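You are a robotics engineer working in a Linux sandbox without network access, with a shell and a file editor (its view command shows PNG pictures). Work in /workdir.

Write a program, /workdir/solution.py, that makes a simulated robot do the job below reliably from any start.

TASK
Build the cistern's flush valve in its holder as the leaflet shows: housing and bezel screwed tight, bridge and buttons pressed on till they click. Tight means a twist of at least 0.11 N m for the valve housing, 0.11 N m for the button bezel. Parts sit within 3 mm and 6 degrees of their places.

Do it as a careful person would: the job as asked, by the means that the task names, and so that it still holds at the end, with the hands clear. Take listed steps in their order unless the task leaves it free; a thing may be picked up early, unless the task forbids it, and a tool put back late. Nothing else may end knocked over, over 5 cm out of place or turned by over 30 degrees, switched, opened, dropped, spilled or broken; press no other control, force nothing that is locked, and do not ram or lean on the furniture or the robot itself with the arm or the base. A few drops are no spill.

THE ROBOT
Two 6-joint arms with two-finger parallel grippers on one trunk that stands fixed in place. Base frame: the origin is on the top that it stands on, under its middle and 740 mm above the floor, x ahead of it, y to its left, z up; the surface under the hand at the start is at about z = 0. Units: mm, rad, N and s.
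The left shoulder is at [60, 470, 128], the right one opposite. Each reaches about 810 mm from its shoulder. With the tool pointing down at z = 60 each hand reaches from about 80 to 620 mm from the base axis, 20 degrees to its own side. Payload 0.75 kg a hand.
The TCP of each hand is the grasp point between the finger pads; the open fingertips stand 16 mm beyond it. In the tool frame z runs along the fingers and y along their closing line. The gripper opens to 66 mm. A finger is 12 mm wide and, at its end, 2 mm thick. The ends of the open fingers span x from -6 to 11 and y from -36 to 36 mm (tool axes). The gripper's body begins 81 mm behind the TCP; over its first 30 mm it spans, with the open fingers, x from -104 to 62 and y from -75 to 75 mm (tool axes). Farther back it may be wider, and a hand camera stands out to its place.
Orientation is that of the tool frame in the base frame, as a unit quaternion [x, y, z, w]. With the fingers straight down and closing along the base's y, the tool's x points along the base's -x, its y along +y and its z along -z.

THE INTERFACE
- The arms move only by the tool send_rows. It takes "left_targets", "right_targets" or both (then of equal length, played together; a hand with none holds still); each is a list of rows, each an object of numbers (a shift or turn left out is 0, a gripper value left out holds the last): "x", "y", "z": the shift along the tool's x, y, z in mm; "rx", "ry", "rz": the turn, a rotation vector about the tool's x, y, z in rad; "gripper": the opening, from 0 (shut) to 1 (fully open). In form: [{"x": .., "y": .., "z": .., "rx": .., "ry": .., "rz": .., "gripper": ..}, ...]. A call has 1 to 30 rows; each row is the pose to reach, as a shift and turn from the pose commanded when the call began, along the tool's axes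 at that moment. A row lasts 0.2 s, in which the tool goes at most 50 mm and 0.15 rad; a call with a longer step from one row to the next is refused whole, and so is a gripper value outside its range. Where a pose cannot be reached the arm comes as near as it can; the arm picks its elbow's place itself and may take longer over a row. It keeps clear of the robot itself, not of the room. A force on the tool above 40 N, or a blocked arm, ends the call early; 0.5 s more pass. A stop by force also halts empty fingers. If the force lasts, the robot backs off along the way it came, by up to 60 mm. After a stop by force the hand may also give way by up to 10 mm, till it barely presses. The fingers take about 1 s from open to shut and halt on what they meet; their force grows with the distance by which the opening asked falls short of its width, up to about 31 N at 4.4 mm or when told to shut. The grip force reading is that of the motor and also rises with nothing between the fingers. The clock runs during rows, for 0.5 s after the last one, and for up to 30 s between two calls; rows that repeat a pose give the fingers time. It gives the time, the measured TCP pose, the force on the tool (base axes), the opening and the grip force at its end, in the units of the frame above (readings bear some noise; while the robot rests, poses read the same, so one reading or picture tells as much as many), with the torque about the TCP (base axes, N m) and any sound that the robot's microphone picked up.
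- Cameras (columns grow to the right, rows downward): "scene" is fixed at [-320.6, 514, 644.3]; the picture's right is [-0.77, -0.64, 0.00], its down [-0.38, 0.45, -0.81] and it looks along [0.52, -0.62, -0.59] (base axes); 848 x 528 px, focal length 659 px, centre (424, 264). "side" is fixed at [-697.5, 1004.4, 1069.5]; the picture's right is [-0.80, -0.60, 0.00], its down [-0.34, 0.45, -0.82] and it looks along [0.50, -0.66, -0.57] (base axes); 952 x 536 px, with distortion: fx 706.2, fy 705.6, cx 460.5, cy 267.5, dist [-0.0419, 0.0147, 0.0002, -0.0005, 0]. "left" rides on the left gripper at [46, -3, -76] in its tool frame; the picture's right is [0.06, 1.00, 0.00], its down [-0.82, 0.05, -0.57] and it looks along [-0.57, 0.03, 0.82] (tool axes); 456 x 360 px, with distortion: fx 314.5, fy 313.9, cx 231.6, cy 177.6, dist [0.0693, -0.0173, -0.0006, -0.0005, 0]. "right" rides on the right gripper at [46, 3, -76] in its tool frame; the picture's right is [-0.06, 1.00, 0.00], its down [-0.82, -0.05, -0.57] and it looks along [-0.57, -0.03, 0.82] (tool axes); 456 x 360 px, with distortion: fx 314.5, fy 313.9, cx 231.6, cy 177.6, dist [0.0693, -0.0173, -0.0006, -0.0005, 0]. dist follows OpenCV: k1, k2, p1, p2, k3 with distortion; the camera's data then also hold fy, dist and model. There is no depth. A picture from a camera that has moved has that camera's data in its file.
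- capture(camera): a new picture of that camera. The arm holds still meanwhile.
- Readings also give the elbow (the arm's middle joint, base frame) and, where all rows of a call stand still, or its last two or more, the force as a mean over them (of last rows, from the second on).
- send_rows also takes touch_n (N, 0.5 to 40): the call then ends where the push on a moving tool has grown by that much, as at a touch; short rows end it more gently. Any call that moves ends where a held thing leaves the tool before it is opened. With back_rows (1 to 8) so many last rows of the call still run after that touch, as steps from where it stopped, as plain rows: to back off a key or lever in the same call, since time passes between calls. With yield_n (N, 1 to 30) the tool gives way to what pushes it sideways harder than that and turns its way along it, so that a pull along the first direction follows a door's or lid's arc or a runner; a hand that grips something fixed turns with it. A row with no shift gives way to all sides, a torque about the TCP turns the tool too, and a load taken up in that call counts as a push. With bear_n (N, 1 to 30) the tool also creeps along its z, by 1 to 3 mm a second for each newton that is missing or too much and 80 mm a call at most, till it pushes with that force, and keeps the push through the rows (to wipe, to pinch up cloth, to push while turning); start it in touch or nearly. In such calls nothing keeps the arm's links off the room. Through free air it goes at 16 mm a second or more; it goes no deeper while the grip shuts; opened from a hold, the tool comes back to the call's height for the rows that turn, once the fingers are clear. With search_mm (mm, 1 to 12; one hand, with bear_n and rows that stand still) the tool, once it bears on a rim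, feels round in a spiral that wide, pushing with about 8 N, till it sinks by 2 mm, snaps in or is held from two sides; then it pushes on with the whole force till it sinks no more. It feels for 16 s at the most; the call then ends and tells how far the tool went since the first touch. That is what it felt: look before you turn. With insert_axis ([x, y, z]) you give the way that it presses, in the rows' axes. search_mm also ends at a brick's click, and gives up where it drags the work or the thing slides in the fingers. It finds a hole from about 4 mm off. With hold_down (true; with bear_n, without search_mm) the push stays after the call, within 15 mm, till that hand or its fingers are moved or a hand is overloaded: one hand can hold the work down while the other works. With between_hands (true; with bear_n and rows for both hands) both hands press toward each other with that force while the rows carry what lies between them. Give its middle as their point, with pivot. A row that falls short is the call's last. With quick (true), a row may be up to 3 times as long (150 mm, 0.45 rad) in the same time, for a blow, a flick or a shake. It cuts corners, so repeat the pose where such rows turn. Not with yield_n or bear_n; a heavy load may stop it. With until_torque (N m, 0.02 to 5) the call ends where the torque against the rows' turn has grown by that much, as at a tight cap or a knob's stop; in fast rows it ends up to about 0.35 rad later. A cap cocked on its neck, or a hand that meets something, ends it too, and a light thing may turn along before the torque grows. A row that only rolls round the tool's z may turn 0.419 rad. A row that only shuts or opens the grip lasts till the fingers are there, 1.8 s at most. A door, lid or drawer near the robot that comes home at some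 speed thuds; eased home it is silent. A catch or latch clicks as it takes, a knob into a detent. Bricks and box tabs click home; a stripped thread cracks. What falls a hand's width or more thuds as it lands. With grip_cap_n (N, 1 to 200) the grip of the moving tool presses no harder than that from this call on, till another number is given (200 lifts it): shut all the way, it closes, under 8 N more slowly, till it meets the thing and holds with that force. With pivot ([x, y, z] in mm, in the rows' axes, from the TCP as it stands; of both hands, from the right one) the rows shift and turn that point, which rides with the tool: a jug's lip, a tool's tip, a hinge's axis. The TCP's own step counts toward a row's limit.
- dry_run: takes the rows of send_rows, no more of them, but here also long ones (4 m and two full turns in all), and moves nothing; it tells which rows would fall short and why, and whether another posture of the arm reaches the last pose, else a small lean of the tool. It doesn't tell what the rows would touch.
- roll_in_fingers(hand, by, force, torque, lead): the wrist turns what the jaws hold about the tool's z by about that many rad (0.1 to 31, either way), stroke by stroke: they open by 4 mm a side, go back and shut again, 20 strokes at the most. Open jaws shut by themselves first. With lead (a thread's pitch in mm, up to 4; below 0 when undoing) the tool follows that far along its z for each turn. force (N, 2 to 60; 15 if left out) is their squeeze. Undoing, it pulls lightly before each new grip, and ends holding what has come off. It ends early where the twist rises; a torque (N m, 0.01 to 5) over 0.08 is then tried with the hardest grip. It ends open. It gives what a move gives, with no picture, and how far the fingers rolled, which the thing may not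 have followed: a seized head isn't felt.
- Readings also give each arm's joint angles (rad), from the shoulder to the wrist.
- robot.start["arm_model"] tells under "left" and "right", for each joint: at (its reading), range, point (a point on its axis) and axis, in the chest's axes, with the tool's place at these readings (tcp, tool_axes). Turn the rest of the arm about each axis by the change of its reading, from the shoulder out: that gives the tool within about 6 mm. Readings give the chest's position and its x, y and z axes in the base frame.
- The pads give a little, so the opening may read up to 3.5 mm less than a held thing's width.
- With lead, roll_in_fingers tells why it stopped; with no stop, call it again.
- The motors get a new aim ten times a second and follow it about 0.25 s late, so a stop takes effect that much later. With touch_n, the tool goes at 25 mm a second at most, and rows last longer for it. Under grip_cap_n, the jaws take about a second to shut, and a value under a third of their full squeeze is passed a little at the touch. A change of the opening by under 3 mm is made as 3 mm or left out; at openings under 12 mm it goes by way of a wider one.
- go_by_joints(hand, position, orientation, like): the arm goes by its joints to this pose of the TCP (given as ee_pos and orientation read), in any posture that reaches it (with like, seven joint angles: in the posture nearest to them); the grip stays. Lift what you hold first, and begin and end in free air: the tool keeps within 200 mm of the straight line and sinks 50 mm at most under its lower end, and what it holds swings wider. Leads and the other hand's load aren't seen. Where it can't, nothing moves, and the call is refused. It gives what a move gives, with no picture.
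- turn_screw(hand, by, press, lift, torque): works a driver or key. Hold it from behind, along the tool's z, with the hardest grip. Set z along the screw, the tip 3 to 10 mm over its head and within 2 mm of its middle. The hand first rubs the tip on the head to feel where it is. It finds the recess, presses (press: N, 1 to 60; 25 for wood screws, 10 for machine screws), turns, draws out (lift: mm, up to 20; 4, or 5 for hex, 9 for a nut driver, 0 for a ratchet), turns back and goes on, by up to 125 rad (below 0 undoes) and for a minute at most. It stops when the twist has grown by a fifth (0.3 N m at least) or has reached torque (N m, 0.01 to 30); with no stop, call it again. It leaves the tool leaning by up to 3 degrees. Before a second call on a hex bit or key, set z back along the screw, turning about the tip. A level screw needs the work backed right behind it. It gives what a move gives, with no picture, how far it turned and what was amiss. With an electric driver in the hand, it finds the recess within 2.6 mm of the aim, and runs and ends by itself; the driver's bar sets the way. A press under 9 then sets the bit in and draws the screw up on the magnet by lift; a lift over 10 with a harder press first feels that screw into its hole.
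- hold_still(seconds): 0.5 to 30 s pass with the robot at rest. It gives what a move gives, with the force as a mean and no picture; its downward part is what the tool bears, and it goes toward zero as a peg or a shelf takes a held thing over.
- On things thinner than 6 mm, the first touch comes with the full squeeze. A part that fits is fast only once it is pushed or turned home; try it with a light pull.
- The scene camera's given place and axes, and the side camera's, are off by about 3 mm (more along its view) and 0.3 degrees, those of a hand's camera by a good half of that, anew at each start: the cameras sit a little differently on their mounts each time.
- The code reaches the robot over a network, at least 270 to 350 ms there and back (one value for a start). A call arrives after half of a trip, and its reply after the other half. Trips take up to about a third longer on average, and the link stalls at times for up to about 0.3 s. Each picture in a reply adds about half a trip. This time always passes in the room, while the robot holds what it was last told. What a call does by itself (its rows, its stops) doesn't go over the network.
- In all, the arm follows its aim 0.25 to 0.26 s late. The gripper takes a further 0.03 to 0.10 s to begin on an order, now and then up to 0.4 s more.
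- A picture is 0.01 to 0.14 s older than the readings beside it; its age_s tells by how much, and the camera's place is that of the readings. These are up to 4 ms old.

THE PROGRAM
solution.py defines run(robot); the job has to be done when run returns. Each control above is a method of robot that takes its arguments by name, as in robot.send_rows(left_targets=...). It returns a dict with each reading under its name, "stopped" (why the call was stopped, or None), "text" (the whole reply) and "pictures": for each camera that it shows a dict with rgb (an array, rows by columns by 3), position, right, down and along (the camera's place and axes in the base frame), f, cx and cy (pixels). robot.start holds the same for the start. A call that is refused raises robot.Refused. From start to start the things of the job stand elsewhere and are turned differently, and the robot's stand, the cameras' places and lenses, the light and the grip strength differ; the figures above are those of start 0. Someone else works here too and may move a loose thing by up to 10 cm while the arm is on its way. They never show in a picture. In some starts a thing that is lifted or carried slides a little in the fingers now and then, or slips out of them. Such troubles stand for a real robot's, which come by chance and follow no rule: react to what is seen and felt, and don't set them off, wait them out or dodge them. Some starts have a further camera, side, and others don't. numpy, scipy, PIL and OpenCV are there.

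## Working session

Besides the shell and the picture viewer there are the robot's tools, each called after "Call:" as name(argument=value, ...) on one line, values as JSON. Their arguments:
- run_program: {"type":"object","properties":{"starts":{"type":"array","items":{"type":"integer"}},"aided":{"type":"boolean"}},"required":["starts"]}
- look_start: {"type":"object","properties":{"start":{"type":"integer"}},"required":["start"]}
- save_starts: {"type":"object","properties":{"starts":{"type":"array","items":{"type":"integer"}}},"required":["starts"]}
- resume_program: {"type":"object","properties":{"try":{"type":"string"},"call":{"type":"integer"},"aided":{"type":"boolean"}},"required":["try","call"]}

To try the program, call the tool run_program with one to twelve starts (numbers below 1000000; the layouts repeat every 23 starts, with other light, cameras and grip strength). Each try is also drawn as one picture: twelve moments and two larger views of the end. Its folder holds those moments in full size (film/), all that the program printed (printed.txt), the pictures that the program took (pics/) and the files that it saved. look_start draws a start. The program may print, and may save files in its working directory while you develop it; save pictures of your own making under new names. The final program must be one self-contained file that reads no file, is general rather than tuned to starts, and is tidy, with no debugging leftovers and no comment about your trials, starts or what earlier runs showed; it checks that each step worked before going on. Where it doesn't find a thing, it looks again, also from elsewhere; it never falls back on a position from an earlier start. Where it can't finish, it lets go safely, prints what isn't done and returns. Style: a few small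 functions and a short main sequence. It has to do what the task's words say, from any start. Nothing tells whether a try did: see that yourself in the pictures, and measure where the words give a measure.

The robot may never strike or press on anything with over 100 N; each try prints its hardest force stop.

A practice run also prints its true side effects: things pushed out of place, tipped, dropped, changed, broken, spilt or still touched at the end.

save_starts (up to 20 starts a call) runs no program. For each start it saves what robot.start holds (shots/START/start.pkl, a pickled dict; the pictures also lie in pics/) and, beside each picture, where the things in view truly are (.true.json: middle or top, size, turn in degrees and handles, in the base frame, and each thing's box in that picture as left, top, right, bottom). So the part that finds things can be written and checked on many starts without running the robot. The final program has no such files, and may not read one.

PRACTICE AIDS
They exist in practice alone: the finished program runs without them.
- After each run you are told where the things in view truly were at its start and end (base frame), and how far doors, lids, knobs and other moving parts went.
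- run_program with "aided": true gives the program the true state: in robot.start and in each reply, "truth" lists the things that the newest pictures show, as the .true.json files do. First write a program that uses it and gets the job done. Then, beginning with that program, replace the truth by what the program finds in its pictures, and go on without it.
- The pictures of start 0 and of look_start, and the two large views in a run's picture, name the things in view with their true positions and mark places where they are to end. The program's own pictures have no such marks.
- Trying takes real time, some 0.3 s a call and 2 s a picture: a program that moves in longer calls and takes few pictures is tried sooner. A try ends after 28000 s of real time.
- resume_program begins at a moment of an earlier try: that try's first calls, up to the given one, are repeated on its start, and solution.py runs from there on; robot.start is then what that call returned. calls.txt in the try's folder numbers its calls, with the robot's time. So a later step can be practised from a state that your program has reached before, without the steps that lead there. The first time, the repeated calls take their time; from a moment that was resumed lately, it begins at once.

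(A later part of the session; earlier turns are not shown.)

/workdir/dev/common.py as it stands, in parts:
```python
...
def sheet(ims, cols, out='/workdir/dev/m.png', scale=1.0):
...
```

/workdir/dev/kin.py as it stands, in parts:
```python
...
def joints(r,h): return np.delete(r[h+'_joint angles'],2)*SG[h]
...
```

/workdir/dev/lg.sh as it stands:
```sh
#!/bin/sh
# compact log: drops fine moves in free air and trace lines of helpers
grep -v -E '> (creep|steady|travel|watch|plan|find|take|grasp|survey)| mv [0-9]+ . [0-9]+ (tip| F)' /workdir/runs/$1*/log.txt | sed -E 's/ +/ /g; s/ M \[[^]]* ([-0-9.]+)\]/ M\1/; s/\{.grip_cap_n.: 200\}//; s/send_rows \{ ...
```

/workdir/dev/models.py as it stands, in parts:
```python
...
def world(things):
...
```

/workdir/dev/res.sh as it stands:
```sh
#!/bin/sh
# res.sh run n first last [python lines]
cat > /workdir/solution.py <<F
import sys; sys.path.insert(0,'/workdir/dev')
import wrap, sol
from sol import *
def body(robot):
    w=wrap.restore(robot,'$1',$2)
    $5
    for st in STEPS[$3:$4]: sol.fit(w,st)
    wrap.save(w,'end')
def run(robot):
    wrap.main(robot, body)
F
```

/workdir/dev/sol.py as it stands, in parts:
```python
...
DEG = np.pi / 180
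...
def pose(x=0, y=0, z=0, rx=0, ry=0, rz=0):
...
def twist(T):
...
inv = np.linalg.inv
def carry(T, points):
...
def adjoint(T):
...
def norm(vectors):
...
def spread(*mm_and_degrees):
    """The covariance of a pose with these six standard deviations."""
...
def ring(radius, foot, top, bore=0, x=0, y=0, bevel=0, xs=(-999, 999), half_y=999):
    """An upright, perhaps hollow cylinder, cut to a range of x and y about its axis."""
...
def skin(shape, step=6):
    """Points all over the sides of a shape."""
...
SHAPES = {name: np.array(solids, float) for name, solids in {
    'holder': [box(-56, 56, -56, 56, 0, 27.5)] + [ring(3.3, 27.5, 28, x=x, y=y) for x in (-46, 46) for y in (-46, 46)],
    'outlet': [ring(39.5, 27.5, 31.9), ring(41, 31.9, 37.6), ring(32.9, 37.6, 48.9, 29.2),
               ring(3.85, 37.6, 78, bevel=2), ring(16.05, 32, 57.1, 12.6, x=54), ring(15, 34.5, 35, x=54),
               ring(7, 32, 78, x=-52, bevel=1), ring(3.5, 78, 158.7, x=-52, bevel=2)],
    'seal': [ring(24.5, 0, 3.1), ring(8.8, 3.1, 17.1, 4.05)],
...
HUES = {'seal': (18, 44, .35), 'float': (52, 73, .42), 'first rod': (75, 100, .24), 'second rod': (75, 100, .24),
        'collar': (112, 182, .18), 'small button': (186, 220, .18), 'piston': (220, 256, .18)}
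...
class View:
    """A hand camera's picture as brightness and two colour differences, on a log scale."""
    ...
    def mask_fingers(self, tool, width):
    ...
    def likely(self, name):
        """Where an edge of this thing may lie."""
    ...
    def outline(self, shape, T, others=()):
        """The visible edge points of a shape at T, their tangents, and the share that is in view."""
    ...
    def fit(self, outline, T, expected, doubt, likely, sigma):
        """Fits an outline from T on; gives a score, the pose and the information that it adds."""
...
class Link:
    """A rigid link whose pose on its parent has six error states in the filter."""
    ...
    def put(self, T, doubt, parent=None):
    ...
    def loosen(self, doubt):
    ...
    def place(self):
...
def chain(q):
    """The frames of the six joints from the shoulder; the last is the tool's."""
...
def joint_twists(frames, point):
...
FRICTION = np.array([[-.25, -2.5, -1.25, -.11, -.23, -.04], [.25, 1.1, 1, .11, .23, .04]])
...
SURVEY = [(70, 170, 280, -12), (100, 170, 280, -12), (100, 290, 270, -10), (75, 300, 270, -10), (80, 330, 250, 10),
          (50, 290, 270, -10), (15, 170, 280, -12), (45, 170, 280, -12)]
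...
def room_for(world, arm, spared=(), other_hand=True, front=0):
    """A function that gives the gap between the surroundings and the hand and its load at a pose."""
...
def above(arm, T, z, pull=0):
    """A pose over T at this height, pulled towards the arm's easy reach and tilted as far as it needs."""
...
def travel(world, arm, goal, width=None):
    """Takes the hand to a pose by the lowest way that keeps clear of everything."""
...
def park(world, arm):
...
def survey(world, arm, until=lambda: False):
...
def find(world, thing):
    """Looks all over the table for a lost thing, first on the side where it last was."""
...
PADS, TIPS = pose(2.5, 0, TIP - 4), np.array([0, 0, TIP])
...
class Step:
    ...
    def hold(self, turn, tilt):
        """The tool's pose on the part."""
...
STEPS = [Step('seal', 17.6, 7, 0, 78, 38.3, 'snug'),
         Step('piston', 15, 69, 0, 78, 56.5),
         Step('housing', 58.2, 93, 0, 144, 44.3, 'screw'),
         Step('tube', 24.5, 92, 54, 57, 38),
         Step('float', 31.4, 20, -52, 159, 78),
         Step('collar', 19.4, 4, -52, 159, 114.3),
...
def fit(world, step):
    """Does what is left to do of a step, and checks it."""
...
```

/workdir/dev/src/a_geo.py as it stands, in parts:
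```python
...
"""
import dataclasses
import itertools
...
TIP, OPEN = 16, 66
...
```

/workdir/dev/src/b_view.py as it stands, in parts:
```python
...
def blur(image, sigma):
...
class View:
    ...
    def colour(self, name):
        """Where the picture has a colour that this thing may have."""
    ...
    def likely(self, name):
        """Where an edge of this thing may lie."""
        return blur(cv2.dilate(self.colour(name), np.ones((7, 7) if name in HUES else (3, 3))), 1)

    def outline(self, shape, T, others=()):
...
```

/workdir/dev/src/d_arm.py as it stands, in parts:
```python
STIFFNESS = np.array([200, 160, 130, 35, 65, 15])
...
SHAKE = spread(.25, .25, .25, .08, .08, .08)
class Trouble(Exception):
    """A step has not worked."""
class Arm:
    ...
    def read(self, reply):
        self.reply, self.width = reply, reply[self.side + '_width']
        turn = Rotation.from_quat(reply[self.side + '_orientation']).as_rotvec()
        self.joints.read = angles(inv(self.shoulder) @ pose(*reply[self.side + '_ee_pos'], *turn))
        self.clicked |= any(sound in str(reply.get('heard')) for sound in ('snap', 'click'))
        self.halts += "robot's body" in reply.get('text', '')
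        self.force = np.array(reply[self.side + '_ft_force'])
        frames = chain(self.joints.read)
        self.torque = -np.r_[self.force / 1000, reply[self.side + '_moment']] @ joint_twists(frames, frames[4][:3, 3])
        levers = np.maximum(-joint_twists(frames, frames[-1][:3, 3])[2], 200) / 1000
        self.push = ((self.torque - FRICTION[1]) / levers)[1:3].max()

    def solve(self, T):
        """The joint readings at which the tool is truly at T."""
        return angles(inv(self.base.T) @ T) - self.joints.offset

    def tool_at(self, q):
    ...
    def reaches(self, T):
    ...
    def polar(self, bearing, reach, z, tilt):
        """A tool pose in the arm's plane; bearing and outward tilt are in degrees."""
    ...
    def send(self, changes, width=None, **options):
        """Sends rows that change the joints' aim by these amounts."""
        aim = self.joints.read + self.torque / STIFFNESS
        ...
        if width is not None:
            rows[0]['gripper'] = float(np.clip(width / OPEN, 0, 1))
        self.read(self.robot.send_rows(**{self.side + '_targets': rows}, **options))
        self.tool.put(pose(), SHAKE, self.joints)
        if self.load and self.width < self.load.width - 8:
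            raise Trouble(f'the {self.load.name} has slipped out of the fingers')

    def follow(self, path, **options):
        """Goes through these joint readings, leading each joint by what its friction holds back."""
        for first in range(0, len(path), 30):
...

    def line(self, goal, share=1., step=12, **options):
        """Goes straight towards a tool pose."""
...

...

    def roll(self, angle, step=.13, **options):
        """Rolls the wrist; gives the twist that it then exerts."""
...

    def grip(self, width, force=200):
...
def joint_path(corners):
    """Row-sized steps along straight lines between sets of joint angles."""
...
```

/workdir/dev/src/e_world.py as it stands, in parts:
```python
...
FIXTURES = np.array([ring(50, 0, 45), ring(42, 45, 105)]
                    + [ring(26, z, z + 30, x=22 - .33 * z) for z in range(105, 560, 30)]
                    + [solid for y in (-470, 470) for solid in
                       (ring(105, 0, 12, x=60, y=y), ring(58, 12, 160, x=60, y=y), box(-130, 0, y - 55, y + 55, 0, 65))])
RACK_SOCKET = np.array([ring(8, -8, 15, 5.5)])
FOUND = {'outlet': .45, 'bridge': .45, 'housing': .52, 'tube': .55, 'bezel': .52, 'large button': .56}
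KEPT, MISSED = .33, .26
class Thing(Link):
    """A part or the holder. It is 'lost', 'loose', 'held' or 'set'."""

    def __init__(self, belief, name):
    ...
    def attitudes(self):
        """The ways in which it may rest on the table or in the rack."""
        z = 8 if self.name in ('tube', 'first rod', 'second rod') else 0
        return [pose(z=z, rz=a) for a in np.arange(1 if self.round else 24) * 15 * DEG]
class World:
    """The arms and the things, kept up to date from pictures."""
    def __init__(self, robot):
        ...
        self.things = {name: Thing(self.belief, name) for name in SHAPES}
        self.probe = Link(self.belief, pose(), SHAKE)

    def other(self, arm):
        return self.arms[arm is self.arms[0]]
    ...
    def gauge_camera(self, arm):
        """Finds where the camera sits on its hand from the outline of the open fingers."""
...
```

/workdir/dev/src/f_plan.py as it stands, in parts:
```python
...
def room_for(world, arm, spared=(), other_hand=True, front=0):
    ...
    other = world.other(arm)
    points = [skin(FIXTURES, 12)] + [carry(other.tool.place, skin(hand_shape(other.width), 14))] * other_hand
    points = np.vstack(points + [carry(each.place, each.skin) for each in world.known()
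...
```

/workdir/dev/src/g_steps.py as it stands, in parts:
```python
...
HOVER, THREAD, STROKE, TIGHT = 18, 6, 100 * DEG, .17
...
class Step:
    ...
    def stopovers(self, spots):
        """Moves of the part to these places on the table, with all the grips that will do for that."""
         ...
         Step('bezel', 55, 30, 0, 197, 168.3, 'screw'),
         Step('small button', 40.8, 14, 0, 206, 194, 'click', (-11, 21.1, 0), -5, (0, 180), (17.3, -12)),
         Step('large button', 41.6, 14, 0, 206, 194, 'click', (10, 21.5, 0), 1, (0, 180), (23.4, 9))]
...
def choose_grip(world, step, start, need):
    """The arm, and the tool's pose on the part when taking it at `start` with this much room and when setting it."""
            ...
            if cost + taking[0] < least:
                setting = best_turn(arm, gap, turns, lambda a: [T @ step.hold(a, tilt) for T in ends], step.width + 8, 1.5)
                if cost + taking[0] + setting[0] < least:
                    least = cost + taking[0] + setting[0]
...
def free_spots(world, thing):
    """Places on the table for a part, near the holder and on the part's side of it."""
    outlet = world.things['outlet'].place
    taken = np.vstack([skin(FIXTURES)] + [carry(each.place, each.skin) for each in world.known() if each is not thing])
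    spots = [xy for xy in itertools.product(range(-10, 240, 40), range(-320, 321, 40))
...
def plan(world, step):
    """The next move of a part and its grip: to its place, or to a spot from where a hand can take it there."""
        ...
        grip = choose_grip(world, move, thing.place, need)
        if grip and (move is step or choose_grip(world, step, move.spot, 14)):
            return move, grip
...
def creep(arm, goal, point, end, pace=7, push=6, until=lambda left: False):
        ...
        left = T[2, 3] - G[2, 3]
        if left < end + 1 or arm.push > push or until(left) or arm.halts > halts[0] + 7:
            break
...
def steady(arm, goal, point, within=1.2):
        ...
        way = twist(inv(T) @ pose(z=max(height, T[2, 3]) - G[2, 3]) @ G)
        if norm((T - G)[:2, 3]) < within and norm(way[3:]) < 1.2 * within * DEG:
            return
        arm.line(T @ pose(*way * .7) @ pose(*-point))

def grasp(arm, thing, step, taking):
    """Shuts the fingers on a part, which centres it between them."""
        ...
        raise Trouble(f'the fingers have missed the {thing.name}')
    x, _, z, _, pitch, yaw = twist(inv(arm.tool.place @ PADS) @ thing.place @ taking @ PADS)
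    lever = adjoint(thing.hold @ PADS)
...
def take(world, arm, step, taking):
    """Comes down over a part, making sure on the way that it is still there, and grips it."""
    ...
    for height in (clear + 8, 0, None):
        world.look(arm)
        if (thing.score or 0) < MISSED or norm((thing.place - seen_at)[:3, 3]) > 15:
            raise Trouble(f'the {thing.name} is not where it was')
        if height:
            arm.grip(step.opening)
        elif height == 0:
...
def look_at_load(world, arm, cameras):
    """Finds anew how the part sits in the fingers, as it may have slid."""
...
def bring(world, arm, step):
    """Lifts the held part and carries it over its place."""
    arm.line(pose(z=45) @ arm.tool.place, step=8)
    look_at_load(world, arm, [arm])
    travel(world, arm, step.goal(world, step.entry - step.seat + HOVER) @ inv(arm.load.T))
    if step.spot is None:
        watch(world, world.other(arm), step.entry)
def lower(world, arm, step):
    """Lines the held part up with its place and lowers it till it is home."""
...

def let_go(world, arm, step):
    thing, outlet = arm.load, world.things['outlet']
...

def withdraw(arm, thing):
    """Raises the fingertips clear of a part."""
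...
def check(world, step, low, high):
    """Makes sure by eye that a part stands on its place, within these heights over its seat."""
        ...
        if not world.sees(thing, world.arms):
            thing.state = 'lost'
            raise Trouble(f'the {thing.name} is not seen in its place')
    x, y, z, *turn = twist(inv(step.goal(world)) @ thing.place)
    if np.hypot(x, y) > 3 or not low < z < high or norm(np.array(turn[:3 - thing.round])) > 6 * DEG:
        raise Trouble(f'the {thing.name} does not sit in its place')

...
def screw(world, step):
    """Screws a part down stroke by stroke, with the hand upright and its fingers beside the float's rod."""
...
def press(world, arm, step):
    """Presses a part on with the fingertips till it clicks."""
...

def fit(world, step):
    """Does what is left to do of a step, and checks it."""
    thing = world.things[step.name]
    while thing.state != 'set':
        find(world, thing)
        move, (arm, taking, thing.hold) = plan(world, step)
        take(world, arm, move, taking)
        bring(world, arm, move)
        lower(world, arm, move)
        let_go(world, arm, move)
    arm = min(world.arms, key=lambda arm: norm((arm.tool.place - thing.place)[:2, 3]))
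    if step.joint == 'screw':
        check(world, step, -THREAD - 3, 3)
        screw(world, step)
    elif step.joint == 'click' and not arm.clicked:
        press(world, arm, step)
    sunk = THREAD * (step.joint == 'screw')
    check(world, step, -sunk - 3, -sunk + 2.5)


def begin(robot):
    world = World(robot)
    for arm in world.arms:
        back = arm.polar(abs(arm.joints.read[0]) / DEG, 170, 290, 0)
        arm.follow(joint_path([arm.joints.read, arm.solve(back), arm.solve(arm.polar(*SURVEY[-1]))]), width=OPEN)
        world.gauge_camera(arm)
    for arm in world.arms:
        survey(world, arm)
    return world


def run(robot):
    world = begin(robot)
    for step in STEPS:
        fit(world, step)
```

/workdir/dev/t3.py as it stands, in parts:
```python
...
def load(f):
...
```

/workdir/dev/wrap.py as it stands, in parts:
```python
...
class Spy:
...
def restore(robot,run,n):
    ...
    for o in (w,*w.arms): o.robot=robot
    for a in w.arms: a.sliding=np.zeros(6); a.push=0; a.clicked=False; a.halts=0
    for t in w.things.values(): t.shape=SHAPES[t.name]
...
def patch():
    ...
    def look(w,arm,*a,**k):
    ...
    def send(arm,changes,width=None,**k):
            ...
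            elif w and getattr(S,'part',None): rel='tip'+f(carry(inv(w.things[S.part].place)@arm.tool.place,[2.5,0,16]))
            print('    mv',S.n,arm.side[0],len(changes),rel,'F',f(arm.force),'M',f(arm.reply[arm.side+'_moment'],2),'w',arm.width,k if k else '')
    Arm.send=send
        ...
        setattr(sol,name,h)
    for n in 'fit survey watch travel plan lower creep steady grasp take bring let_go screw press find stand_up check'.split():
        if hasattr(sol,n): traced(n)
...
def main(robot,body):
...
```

View /workdir/dev/m.png

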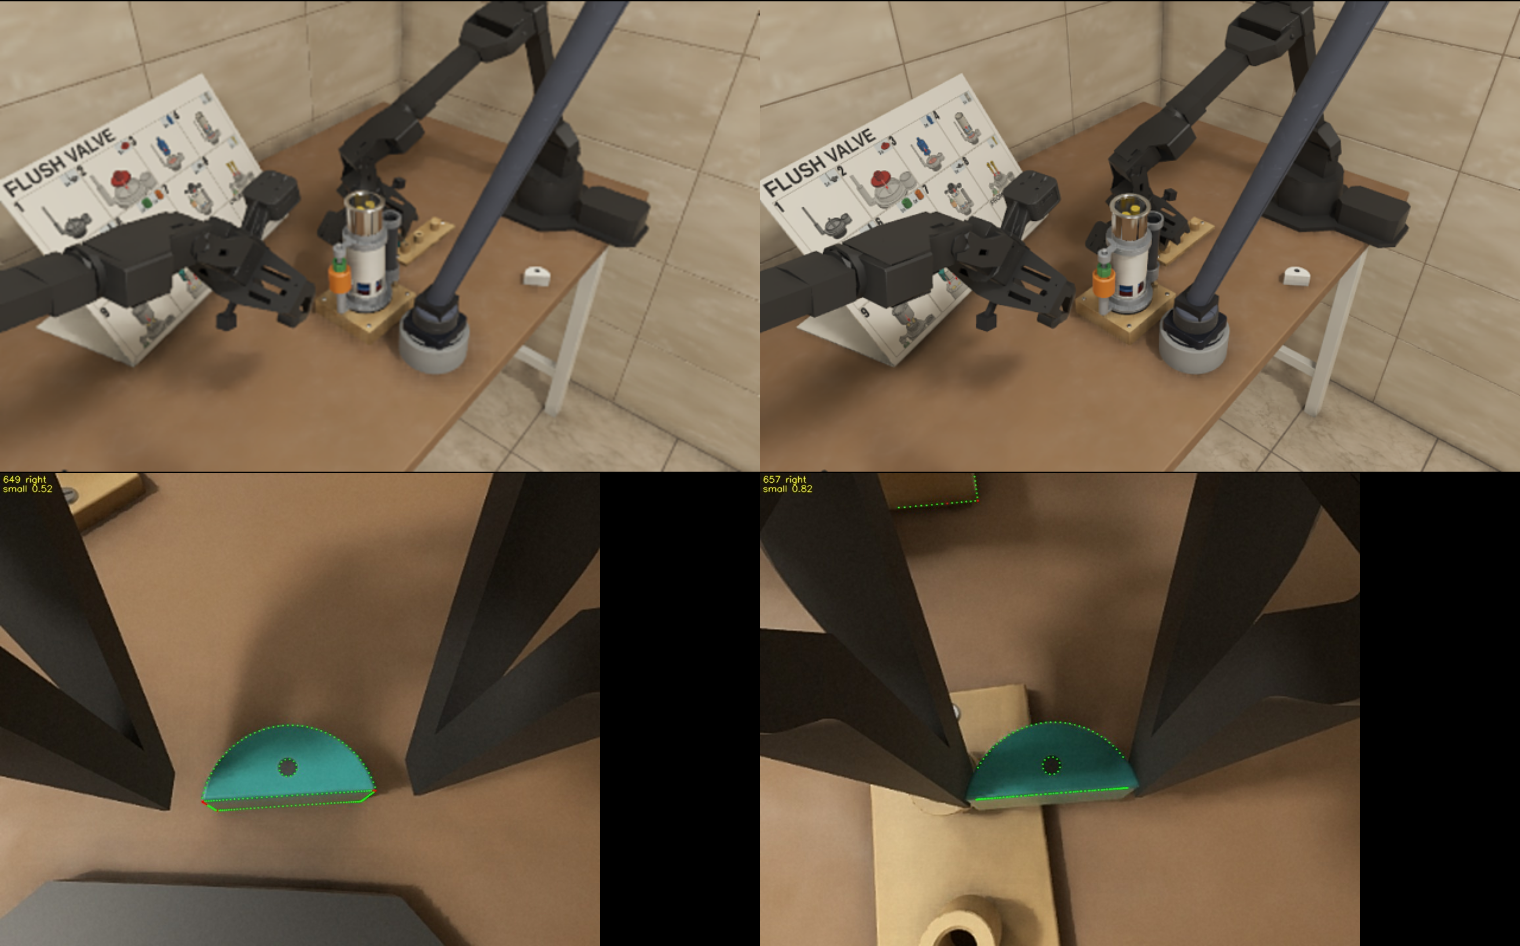

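```bash
cd /workdir/dev; export OMP_NUM_THREADS=1; ls ../runs/025_start0/pics | head -8; cat > t1.py <<'F'
from common import *
import sol
from sol import *
np.set_printoptions(precision=2,suppress=True,linewidth=200)
def pic(run,n):
    f=glob.glob(f'/workdir/runs/{run}*/pics/{n:03d}_*.png')[0]; p=json.load(open(f[:-3]+'json')); p['rgb']=cv2.imread(f)[...,::-1]; return p
if __name__=='__main__':
  w,_,_=pickle.load(open('../runs/018_start0/state_634.pkl','rb')); arm=w.arms[1]; st=STEPS[10]; hold=st.hold(180,-16)
  fs=sorted(glob.glob('../runs/025_start0/pics/*right.png')); print([f[-14:] for f in fs])
  ims=[]
  for f in fs[3:6]:
    v=View(pic('025',int(f.split('/')[-1][:3]))); v.mask_fingers(inv(arm.camera.T),40)
    for h in (st.hold(180,-16),st.hold(180,16)):
      E=inv(arm.camera.T)@inv(h); L=adjoint(h@PADS); D=L@spread(2,.4,2,.7,2.8,2.8)@L.T
      for sh in (SHAPES['small button'],np.array([ring(20.9,0,21.8,xs=(-999,-3.2)),ring(2.1,21.8,21.9,x=-10)])):
        s,T,I=v.fit(lambda T:v.outline(sh,T),E,E,D,v.likely('small button'),5); print(round(s,2),twist(h@arm.camera.T@T)/[1,1,1,DEG,DEG,DEG],np.sqrt(np.diag(inv(I+1e-9*np.eye(6))))/[1,1,1,DEG,DEG,DEG])
    ims.append(cv2.resize(v.lens['rgb'][90:220,130:330,::-1],None,fx=3,fy=3,interpolation=cv2.INTER_CUBIC))
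  sheet(ims[:2],2)
F
python t1.py
```

```text
699_right.json
699_right.png
702_right.json
702_right.png
711_right.json
711_right.png
714_right.json
714_right.png
['/699_right.png', '/702_right.png', '/711_right.png', '/714_right.png', '/717_right.png', '/719_right.png', '/722_right.png', '/736_right.png', '/739_right.png']
0.37 [ 1.25  0.3  -1.37 -0.09  3.5   0.46] [0.18 0.64 2.02 2.24 0.76 0.37]
0.41 [ 1.22  0.01  0.42 -0.1  -2.03  0.36] [0.7  0.94 4.05 2.93 0.91 0.57]
0.14 [-0.27 -0.11 -1.9  -0.39  1.13 -1.07] [3.86 0.6  3.44 4.51 2.75 4.46]
0.12 [ 0.37 -0.1  -2.16 -0.4   0.04 -1.15] [4.76 0.65 4.11 4.39 3.14 4.5 ]
0.88 [ 0.37 -0.05 -3.37 -0.25  7.87  0.95] [0.09 1.51 0.67 4.58 0.35 0.27]
0.87 [-0.16 -0.03 -5.77 -0.26  7.95  0.97] [0.08 1.63 0.7  4.75 0.33 0.25]
0.14 [-0.46  0.12 -1.4   0.19  1.68  0.55] [5.32 0.54 4.75 4.1  3.79 4.03]
0.12 [ 0.22  0.07 -1.6   0.13  0.7   0.39] [6.93 0.61 6.03 4.34 4.59 4.31]
0.52 [ 0.22 -0.03 -5.04 -0.25  5.94  0.91] [0.1  0.71 0.87 2.28 0.59 0.31]
0.46 [ 0.69  0.08  0.2  -0.2   2.07  0.97] [0.5  1.21 4.78 3.25 0.53 0.42]
0.18 [-0.45  0.42 -1.37  0.48  2.62  1.27] [4.71 0.55 4.31 5.24 3.57 4.55]
0.16 [ 0.38  0.41 -1.43  0.48  1.33  1.24] [6.13 0.57 5.42 4.82 4.27 4.41]
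```

View /workdir/dev/m.png

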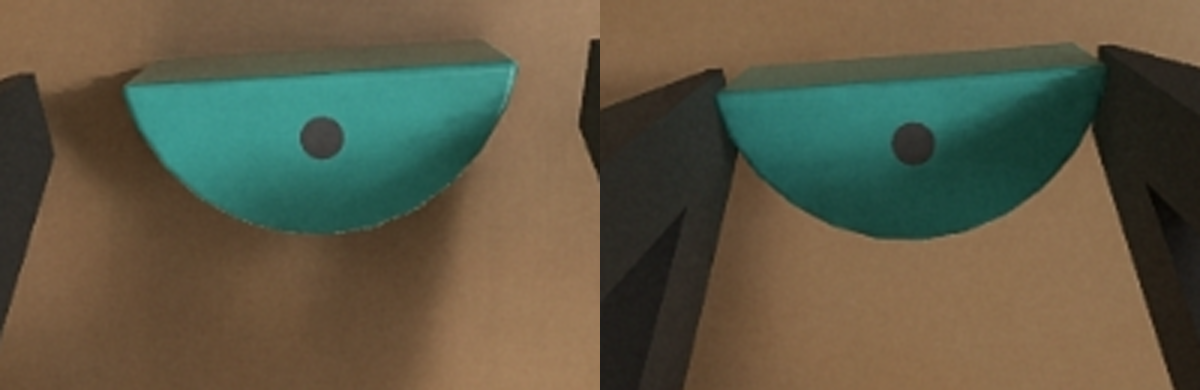

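```bash
cd /workdir/dev; export OMP_NUM_THREADS=1; cat > t2.py <<'F'
from common import *
from sol import *
import sys,collections
np.set_printoptions(precision=1,suppress=True,linewidth=220)
def est(q,t):
    fr=chain(q); J=joint_twists(fr,carry(fr[-1],TIPS))[:3].T/1000; wd=FRICTION[1]-FRICTION[0]+.1
    return -np.linalg.lstsq(J/wd[:,None],(t-FRICTION.mean(0))/wd)[0]
for run in ('010','011','013','014','018','025'):
    m=pickle.load(open(glob.glob(f'../runs/{run}*/moves.pkl')[0],'rb')); by=collections.defaultdict(list); big=[]
    for k in m:
        F=est(k[5],k[6]); by[k[8]].append(norm(F[:2]))
        if norm(F[:2])>3.5: big.append(f'{k[0]}{k[8][:2]}:{norm(F[:2]):.0f}/{F[2]:.0f}')
    print(run,{k:np.percentile(v,[50,90,100]) for k,v in by.items() if k in('travel','creep','steady','bring')}); print('   ',*big)
F
python t2.py
```

```text
010 {'travel': array([1. , 1.7, 3.5]), 'creep': array([1.4, 2.1, 6.9]), 'steady': array([1.1, 1.3, 1.3])}
    72cr:4/27 73cr:7/40
011 {'travel': array([1.2, 2.9, 3.9]), 'creep': array([1.2, 1.5, 2.7]), 'steady': array([0.8, 1.1, 1.3])}
    123tr:4/-4
013 {'travel': array([0.9, 3.1, 3.3]), 'steady': array([0.9, 1.3, 1.6]), 'creep': array([1.3, 2. , 5.1])}
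    344cr:5/22
014 {'creep': array([1. , 1.3, 2. ]), 'travel': array([1. , 1.8, 2.4]), 'steady': array([0.8, 1.1, 1.2])}
   
018 {'travel': array([0.9, 0.9, 0.9]), 'creep': array([0.8, 1. , 1.1]), 'steady': array([0.6, 0.9, 1. ])}
   
025 {'travel': array([0.8, 3.5, 4.1]), 'creep': array([ 1.1, 10.3, 17.9]), 'bring': array([0.8, 0.8, 0.8]), 'steady': array([12.5, 18.7, 19.5])}
    635tr:4/5 660st:4/-2 661st:6/-3 662st:10/-10 663st:10/-9 664st:11/-16 665st:13/-18 666cr:10/-4 667lo:11/-10 668lo:10/-10 669lo:10/-17 672cr:10/-11 675st:12/-17 676st:15/-18 677st:18/-25 678st:19/-26 679st:20/-31 680st:19/-28 681cr:18/-22
```

```bash
cd /workdir/dev; python - <<'F'
p='src/d_arm.py'; s=open(p).read()
s=s.replace('''        self.push = ((self.torque - FRICTION[1]) / levers)[1:3].max()
''','''        self.push = ((self.torque - FRICTION[1]) / levers)[1:3].max()
        levers, band = joint_twists(frames, frames[-1][:3, 3])[:3] / 1000, FRICTION[1] - FRICTION[0] + .1
        self.aside = np.linalg.lstsq((levers / band).T, (FRICTION.mean(0) - self.torque) / band)[0][:2]
''')
s=s.replace('''        self.force = np.array(reply[self.side + '_ft_force'])
''','').replace("-np.r_[self.force / 1000, reply[self.side + '_moment']] @","-wrench @").replace('''        frames = chain(self.joints.read)
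        self.torque''','''        frames = chain(self.joints.read)
        wrench = np.r_[np.divide(reply[self.side + '_ft_force'], 1000), reply[self.side + '_moment']]
        self.torque''')
a=s.index("    def line(self"); b=s.index("    def roll(self")
s=s[:a]+'''    def line(self, goal, step=12):
        """Goes straight to a tool pose; where it is pushed sideways, it gives way instead."""
        start, here = self.tool_at(self.joints.read), self.tool.place
        if norm(self.aside) > 4.5:
            goal = pose(*self.aside / 2, goal[2, 3] - here[2, 3]) @ here
        way = twist(inv(here) @ goal)
        count = int(3 + norm(way[:3]) / step + norm(way[3:]) / .1)
        self.follow([self.solve(start @ pose(*way * (i + 1) / count)) for i in range(count)])

    def ease(self):
        """Takes back what the arm pushes with, so that it does not spring when it lets go."""
        for _ in range(3):
            change = .55 * (np.clip(self.torque, *FRICTION / 2) - self.torque) / STIFFNESS
            self.send([change / 2, change, change])
            if self.push < 1 and norm(self.aside) < 2 and abs(self.torque[5]) < .12:
                return

'''+s[b:]
open(p,'w').write(s)
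p='src/b_view.py'; s=open(p).read()
s=s.replace('''        return blur(cv2.dilate(self.colour(name), np.ones((7, 7) if name in HUES else (3, 3))), 1)
''','''        near, far = (cv2.dilate(self.colour(name), np.ones((k, k))) for k in ((7, 31) if name in HUES else (3, 9)))
        return blur(.65 * near + .35 * far, 1)
''')
open(p,'w').write(s)
p='src/e_world.py'; s=open(p).read()
s=s.replace('''        self.probe = Link(self.belief, pose(), SHAKE)
''','''        self.probe = Link(self.belief, pose(), SHAKE)
        self.fixed = skin(FIXTURES, 12)
''')
open(p,'w').write(s)
p='src/f_plan.py'; s=open(p).read()
s=s.replace("points = [skin(FIXTURES, 12)] +","points = [world.fixed] +")
open(p,'w').write(s)
p='src/g_steps.py'; s=open(p).read()
s=s.replace("np.vstack([skin(FIXTURES)] +","np.vstack([world.fixed] +")
s=s.replace("step.width + 8, 1.5)","step.width + 8,\n                                    1.5 if step.spot is None else 20)")
s=s.replace("choose_grip(world, step, move.spot, 14)","choose_grip(world, step, move.spot, 20)")
s=s.replace('''        if norm((T - G)[:2, 3]) < within and norm(way[3:]) < 1.2 * within * DEG:
''','''        if norm((T - G)[:2, 3]) < within and norm(way[3:]) < 1.2 * within * DEG or arm.push > 7 or norm(arm.aside) > 4:
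''')
s=s.replace("or arm.push > push or until(left)","or arm.push > push or norm(arm.aside) > 9 or until(left)")
s=s.replace('''    x, _, z, _, pitch, yaw = twist(''','''    if thing.name in RACKED and not thing.parent and thing.place[2, 3] > 4:
        world.fixed = np.vstack([world.fixed, carry(thing.place, skin([ring(33, -8, 0), ring(9, 0, 15)], 12))])
    x, _, z, _, pitch, yaw = twist(''').replace("def grasp(arm,","def grasp(world, arm,").replace("    grasp(arm, thing","    grasp(world, arm, thing")
open(p,'w').write(s)
p='src/e_world.py'; s=open(p).read()
s=s.replace("in ('tube', 'first rod', 'second rod') else","in RACKED else").replace("RACK_SOCKET = np","RACKED = 'tube', 'first rod', 'second rod'\nRACK_SOCKET = np")
open(p,'w').write(s)
p='wrap.py'; s=open(p).read()
s=s.replace("'F',f(arm.force),'M',f(arm.reply[arm.side+'_moment'],2)","'F',f(np.r_[arm.aside,arm.push],0),f'M{arm.torque[5]:.2f}'").replace("a.halts=0","a.halts=0; a.aside=np.zeros(2)")
open(p,'w').write(s)
F
sh mk.sh;  sh res.sh 018_start0 634 10 12 "w.things['bezel'].T[2,3]=162.3; w.fixed=np.vstack([skin(FIXTURES,12)]+[skin([ring(33,0,8,x=170,y=y),ring(9,8,23,x=170,y=y)],12) for y in (-152,-192,-242)])"
```

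```text
(no output)
```

Call:
resume_program(try="018_start0", call=634, aided=true)

```text
start 0: the program ran to its end; ended at 1196 s after 70 calls; force stops 0; side effects: none; picture: runs/026_start0/film.png
truly, at the start (base frame, mm): rubber seal middle [89.0, 183.0, 9.0], turned -86.0 degrees; valve piston middle [-16.0, 140.0, 44.0], turned -103.0 degrees; overflow tube middle [170.0, -242.0, 63.0], turned -90.0 degrees; float middle [198.0, 109.0, 18.0], turned -89.0 degrees; stop collar middle [167.0, 282.0, 7.0], turned -62.0 degrees; push rod middle [170.0, -152.0, 30.0], turned -90.0 degrees; push rod middle [170.0, -192.0, 30.0], turned -90.0 degrees; valve housing middle [76.0, 263.0, 55.0], turned -92.0 degrees; valve bridge middle [71.0, -193.0, 17.0], turned -82.0 degrees; button bezel middle [244.0, -350.0, 22.0], turned -86.0 degrees; large flush button middle [-43.0, -236.0, 11.0], turned -56.0 degrees; small flush button middle [162.0, -386.0, 11.0], turned -129.0 degrees; leaflet middle [452.0, 127.0, 133.0], turned -74.0 degrees; valve outlet middle [130.0, -6.0, 81.0], turned -90.0 degrees
truly, at the end (base frame, mm): rubber seal middle [131.0, -1.0, 47.0], turned -30.0 degrees; valve piston middle [131.0, -1.0, 100.0], turned -44.0 degrees; overflow tube middle [128.0, -55.0, 93.0], turned -62.0 degrees; float middle [134.0, 51.0, 96.0], turned -102.0 degrees; stop collar middle [134.0, 51.0, 121.0], turned -83.0 degrees; push rod middle [131.0, 9.0, 174.0], turned -81.0 degrees; push rod middle [130.0, -11.0, 174.0], turned -81.0 degrees; valve housing middle [131.0, -1.0, 93.0], turned -86.0 degrees; valve bridge middle [131.0, -5.0, 157.0], turned -93.0 degrees; button bezel middle [131.0, -1.0, 184.0], turned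 -39.0 degrees; large flush button middle [-43.0, -236.0, 11.0], turned -56.0 degrees; small flush button middle [132.0, 11.0, 207.0], turned -95.0 degrees; valve outlet middle [131.0, -6.0, 81.0], turned -93.0 degrees; leaflet middle [452.0, 127.0, 133.0], turned -74.0 degrees
```

```bash
cd /workdir/dev; sh lg.sh 026 | grep -v -E '^ (File|~|try|r=g|raise)' | head -120
```

```text
> fit small button #634 t=0
 chosen [ 70. -160. 0. 0. 0. -33.6] ['right', (16, 180), (16, 180)]
 ! 636  the arm would meet the robot's body; short by 10.0 mm and 0.0 rad)"} None
 look 637 r small button loose 0.56/1.0/1 [391.7 49.9 -1.4 0.2 0.4 -34.9] true[383 52] z[0 22] tilt 0 yaw -36 
 ! 639  the arm would meet the robot's body; short by 3.0 mm and 0.0 rad)"} None
 look 646 r small button loose 0.60/1.0/1 [391.7 49.9 -1.5 0.3 0.4 -34.8] true[383 52] z[0 22] tilt 0 yaw -36 
 look 652 r small button loose 0.58/1.0/1 [391.7 49.9 -1.5 0.3 0.4 -34.7] true[383 52] z[0 22] tilt 0 yaw -36 
 > bring small button #653 t=1118
 mv 654 r 8 part[390.8 51.6 45.0 0.8 0.4 -34.7] F [0 -1 -12] M0.05 w 39.9 
 look 655 r small button held 0.65/0.7/0 [390.3 52.1 44.9 0.9 0.2 -34.9] grip[3.6 -0.0 -0.3 -0.0 -0.0] true[382 54] z[47 69] tilt 1 yaw -36 
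 mv 656 r 18 part[166.2 -48.1 13.9 -0.6 0.3 60.0] F [-1 -1 2] M-0.05 w 39.9 
 > lower small button #656 t=1125
 look 657 r small button held 0.64/0.7/0 [166.3 -47.9 14.1 -0.7 -0.2 59.9] grip[3.7 -0.1 -0.1 0.0 -0.4] true[160 -60] z[14 37] tilt 1 yaw 59 
 look 658 l small button held 0.55/0.4/1 [166.5 -47.1 14.5 -0.7 -0.3 59.9] grip[3.7 -0.0 0.2 0.1 -0.4] true[160 -60] z[14 37] tilt 1 yaw 59 
 mv 659 r 3 part[163.6 -48.8 9.2 -0.0 0.0 59.8] F [-0 0 0] M0.00 w 39.9 
 look 660 r small button held 0.63/0.7/0 [163.3 -49.3 9.1 0.0 0.1 59.8] grip[3.7 -0.1 0.1 0.1 -0.4] true[157 -61] z[9 31] tilt 0 yaw 59 
 look 661 l small button held 0.52/0.4/1 [163.4 -49.0 9.4 -0.0 0.1 59.8] grip[3.7 -0.1 0.3 0.1 -0.3] true[157 -61] z[9 31] tilt 0 yaw 59 
 mv 662 r 3 part[163.0 -48.1 4.2 -0.2 0.1 60.3] F [-1 -1 -1] M-0.01 w 39.9 
 mv 663 r 3 part[161.3 -47.7 3.4 0.2 0.1 59.9] F [-1 -1 -2] M-0.03 w 39.9 
 mv 664 r 3 part[162.2 -47.7 0.0 -0.0 -0.1 59.7] F [-2 1 13] M-0.10 w 39.9 
 > let_go small button #664 t=1135
 mv 665 r 3 part[160.0 -47.8 0.1 0.4 -0.0 60.1] F [0 -1 2] M-0.02 w 39.9 
 mv 666 r 3 part[160.1 -47.8 0.1 0.4 -0.0 60.1] F [-0 -1 -1] M0.04 w 39.9 
 chosen None ['right', (0, 180), (0, 180)]
 look 671 r small button loose 0.57/1.0/1 [160.0 -48.7 -1.4 -0.6 -0.6 59.6] true[154 -60] z[0 22] tilt 0 yaw 59 
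 look 675 r small button loose 0.39/1.0/1 [160.1 -48.7 -1.1 -1.0 -0.7 59.4] true[154 -60] z[0 22] tilt 0 yaw 59 
 look 679 r small button loose 0.38/1.0/1 [160.2 -48.7 -0.9 -1.2 -1.0 59.4] true[154 -60] z[0 22] tilt 0 yaw 59 
 > bring small button #680 t=1159
 mv 681 r 8 part[160.9 -49.8 45.8 -1.0 -0.9 59.5] F [0 1 -9] M0.03 w 39.9 
 look 682 r small button held 0.40/0.7/1 [160.8 -49.9 45.9 -1.7 -1.9 58.7] grip[-0.8 -0.1 1.3 -0.0 -1.4] true[154 -62] z[47 69] tilt 0 yaw 58 
 mv 683 r 20 part[0.3 -1.0 223.7 0.0 0.2 0.3] F [1 1 1] M-0.03 w 39.9 
 > lower small button #683 t=1167
 look 684 r small button held 0.59/0.7/1 [-0.4 -0.6 223.6 2.8 -0.1 0.8] grip[-1.0 0.1 1.2 0.2 1.3] true[-11 -1] z[225 248] tilt 3 yaw 0 | low bezel:0.32 
 look 685 l small button held 0.46/0.8/2 [0.2 -0.7 225.0 3.2 -0.2 0.8] grip[-0.6 0.1 1.9 0.4 1.7] true[-11 -1] z[225 248] tilt 3 yaw 0 
 mv 686 r 3 part[-0.3 0.9 218.4 0.9 0.0 -0.1] F [-0 1 0] M0.06 w 39.9 
 mv 687 r 3 part[-0.2 1.2 216.8 0.3 -0.3 -0.1] F [0 1 1] M-0.00 w 39.9 
 look 688 r small button held 0.51/0.7/1 [-0.4 1.3 216.6 -0.9 -0.2 0.9] grip[-0.6 0.2 1.6 0.3 0.4] true[-12 1] z[217 239] tilt 1 yaw -1 
 look 689 l small button held 0.47/0.8/1 [-0.1 1.3 217.3 -0.7 -0.3 0.9] grip[-0.4 0.2 2.0 0.4 0.6] true[-12 1] z[217 239] tilt 1 yaw -1 
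 mv 690 r 3 part[-1.1 0.9 208.9 -0.3 -0.3 0.3] F [0 -1 -2] M-0.03 w 39.9 
 mv 691 r 3 part[0.1 -0.7 208.8 -0.1 0.1 -0.1] F [0 -1 -3] M-0.03 w 39.9 
 mv 692 r 3 part[0.4 1.2 201.7 0.1 -0.0 -0.3] F [-0 -1 -2] M0.02 w 39.9 
 mv 693 r 3 part[0.5 0.6 197.7 0.4 -0.2 -0.0] F [-1 -1 -1] M-0.03 w 39.9 
 mv 694 r 3 part[0.3 0.6 197.6 1.0 -0.2 -0.0] F [0 -1 4] M0.00 w 39.9 
 mv 695 r 3 part[0.3 0.2 197.5 1.1 -0.1 -0.1] F [0 1 8] M-0.00 w 39.9 
 mv 696 r 3 part[-1.3 0.0 197.1 1.7 -0.1 0.2] F [1 0 15] M0.02 w 39.9 
 ! 697 send_rows {'heard': 'snap'} None
 mv 697 r 3 part[0.4 0.4 196.3 1.1 -0.1 0.2] F [0 -1 20] M0.01 w 39.9 
 > let_go small button #697 t=1186
 mv 698 r 3 part[0.2 0.4 196.2 1.1 0.0 0.1] F [0 -2 1] M0.06 w 39.9 
 mv 699 r 3 part[0.2 0.4 196.2 1.1 0.0 0.1] F [-0 -1 1] M0.07 w 39.9 
 mv 700 r 3 part[0.3 0.5 196.2 1.1 0.0 0.1] F [0 1 -2] M0.03 w 39.9 
 > check small button #702 t=1194
 look 703 l small button set 0.53/0.7/1 [0.2 -0.1 196.6 0.4 -0.1 -0.0] true[-11 0] z[196 218] tilt 0 yaw -2 
 look 704 r small button set 0.58/0.9/1 [-0.1 0.0 196.8 0.1 -0.1 -1.0] true[-11 0] z[196 218] tilt 0 yaw -2 
 TROUBLE in check the small button does not sit in its place
 TROUBLE in fit the small button does not sit in its place
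Traceback (most recent call last):
sol.Trouble: the small button does not sit in its place
real time 133 cpu 24
```

```bash
cd /workdir/dev; python - <<'F'
p='src/d_arm.py'; s=open(p).read()
s=s.replace('''        self.read(self.robot.send_rows(**{self.side + '_targets': rows}, **options))
        self.tool.put(pose(), SHAKE, self.joints)
        if self.load and self.width < self.load.width - 8:
''','''        try:
            self.read(self.robot.send_rows(**{self.side + '_targets': rows}, **options))
        except self.robot.Refused as refusal:
            raise Trouble(f'the {self.side} arm refuses: {refusal}') from refusal
        self.tool.put(pose(), SHAKE, self.joints)
        if self.has_lost_load():
''').replace('''    def solve(self''','''    def has_lost_load(self):
        return self.load and self.width < self.load.width - 8

    def solve(self''')
open(p,'w').write(s)
p='src/a_geo.py'; s=open(p).read()
s=s.replace("import dataclasses","import contextlib\nimport dataclasses")
open(p,'w').write(s)
p='src/g_steps.py'; s=open(p).read()
s=s.replace("206, 194,","206, 196.3,")
s=s.replace('''        world.look(arm)
        if (thing.score or 0) < MISSED or norm((thing.place - seen_at)[:3, 3]) > 15:
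            raise''','''        world.look(arm)
        if thing.score < MISSED if thing.score is not None else height:
            thing.state = 'lost'
        if thing.state == 'lost' or norm((thing.place - seen_at)[:3, 3]) > 15:
            raise''')
s=s.replace('''    arm.line(pose(z=45) @ arm.tool.place, step=8)
    look_at_load(world, arm, [arm])
    travel(world, arm, step.goal(world, step.entry - step.seat + HOVER) @ inv(arm.load.T))
''','''    hover = step.goal(world, step.entry - step.seat + HOVER)
    x, y, z = (hover - arm.load.place)[:3, 3]
    arm.line(pose(z=z if np.hypot(x, y) < 10 else 45) @ arm.tool.place, step=8)
    look_at_load(world, arm, [arm])
    travel(world, arm, hover @ inv(arm.load.T))
''')
a=s.index("def let_go"); b=s.index("def withdraw")
s=s[:a]+'''def leave(world, arm, step):
    """Notes that the part is out of the fingers and should be in its place."""
    thing, outlet = arm.load, world.things['outlet']
    doubt = spread(1, 1, 2.5, 1.5, 1.5, .1 if thing.round else 2)
    if step.spot is None:
        thing.put(pose(step.x, 0, step.seat), doubt, outlet)
        outlet.loosen(spread(.4, .4, .1, .2, .2, 1))
    else:
        thing.put(step.spot, spread(3, 3, .5, .3, .3, .1 if thing.round else 5))
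    thing.state, arm.load = 'set' if thing.parent else 'loose', None


def let_go(world, arm, step):
    arm.ease()
    leave(world, arm, step)
    arm.grip(arm.width + 13)
    withdraw(arm, world.things[step.name])


'''+s[b:]
s=s.replace('''        raise Trouble(f'the {thing.name} does not sit in its place')''','''        thing.state = 'set' if thing.fast else 'loose'
        raise Trouble(f'the {thing.name} does not sit in its place')''')
s=s.replace('''            thing.state = 'lost'
            raise Trouble(f'the {thing.name} is not seen in its place')''','''            thing.state = 'set' if thing.fast else 'lost'
            raise Trouble(f'the {thing.name} is not seen in its place')''')
a=s.index("def fit(")
s=s[:a]+'''def fit(world, step):
    """Does what is left to do of a step, and checks it."""
    thing = world.things[step.name]
    while thing.state != 'set':
        find(world, thing)
        move, (arm, taking, thing.hold) = plan(world, step)
        take(world, arm, move, taking)
        bring(world, arm, move)
        lower(world, arm, move)
        let_go(world, arm, move)
    arm = min(world.arms, key=lambda arm: norm((arm.tool.place - thing.place)[:2, 3]))
    if step.joint == 'screw':
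        check(world, step, -THREAD - 3, 3)
        thing.fast = True
        screw(world, step)
    elif step.joint == 'click':
        if not arm.clicked:
            check(world, step, -3, 8)
            press(world, arm, step)
        thing.fast = True
    sunk = THREAD * (step.joint == 'screw')
    check(world, step, -sunk - 3, -sunk + 2.5)


def put_down(world, arm, step):
    """Sets the held part on a free spot of the table."""
    gap = room_for(world, arm)
    for spot, turn in itertools.product(free_spots(world, arm.load), (0, 60, -60, 120, -120, 180)):
        move = step.stopovers([spot @ pose(rz=turn * DEG)])[0]
        if arm.reaches(T := move.spot @ inv(arm.load.T)) and gap(T, OPEN) > 15:
            bring(world, arm, move)
            lower(world, arm, move)
            return let_go(world, arm, move)
    raise Trouble(f'there is no room to put the {step.name} down')


def recover(world, step):
    """Frees the hands after a mishap."""
    thing = world.things[step.name]
    for arm in world.arms:
        if arm.has_lost_load():
            T = thing.place
            leave(world, arm, step)
            if norm((T - thing.place)[:2, 3]) > 8:
                thing.put(T, SHAKE)
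                thing.state = 'lost'
        arm.ease()
        if not arm.load:
            arm.grip(arm.width + 13)
        arm.line(above(arm, arm.tool.place, arm.tool.place[2, 3] + 30))
        if arm.load:
            bring(world, arm, step) if norm((thing.place - step.goal(world))[:2, 3]) < 10 else None
            put_down(world, arm, step)


def attempt(world, step):
    """Tries a step several times; tells whether it is done."""
    for tries in range(7):
        try:
            if tries:
                recover(world, step)
            if tries < 6:
                fit(world, step)
                return True
        except Trouble as trouble:
            print(f'Fitting the {step.name}: {trouble}.')
    return False


def begin(robot):
    """Takes the hands back from the leaflet and looks the table over."""
    world = World(robot)
    for arm in world.arms:
        back = arm.polar(abs(arm.joints.read[0]) / DEG, 170, 290, 0)
        arm.follow(joint_path([arm.joints.read, arm.solve(back), arm.solve(arm.polar(*SURVEY[-1]))]), width=OPEN)
        world.gauge_camera(arm)
    for arm in world.arms:
        survey(world, arm)
    return world


def run(robot):
    world = begin(robot)
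    for step in STEPS:
        if not attempt(world, step):
            break
    for arm in world.arms:
        with contextlib.suppress(Trouble):
            park(world, arm)
'''
open(p,'w').write(s)
p='src/e_world.py'; s=open(p).read()
s=s.replace("""'loose', 'held' or 'set'.\"\"\"
""","""'loose', 'held' or 'set', and fast once screwed or clicked on.\"\"\"
    fast = False
""")
open(p,'w').write(s)
F
sh mk.sh; cat > full.sh <<'G'
#!/bin/sh
cat > /workdir/solution.py <<F
import sys; sys.path.insert(0,'/workdir/dev')
import wrap, sol
def run(robot):
    wrap.main(robot, sol.run)
F
G
sed -i 's/for st in STEPS\[$3:$4\]: sol.fit(w,st)/all(sol.attempt(w,st) for st in STEPS[$3:$4])/' res.sh; sed -i "s/stand_up check'/stand_up check recover put_down'/" wrap.py; sh full.sh
```

```text
(no output)
```

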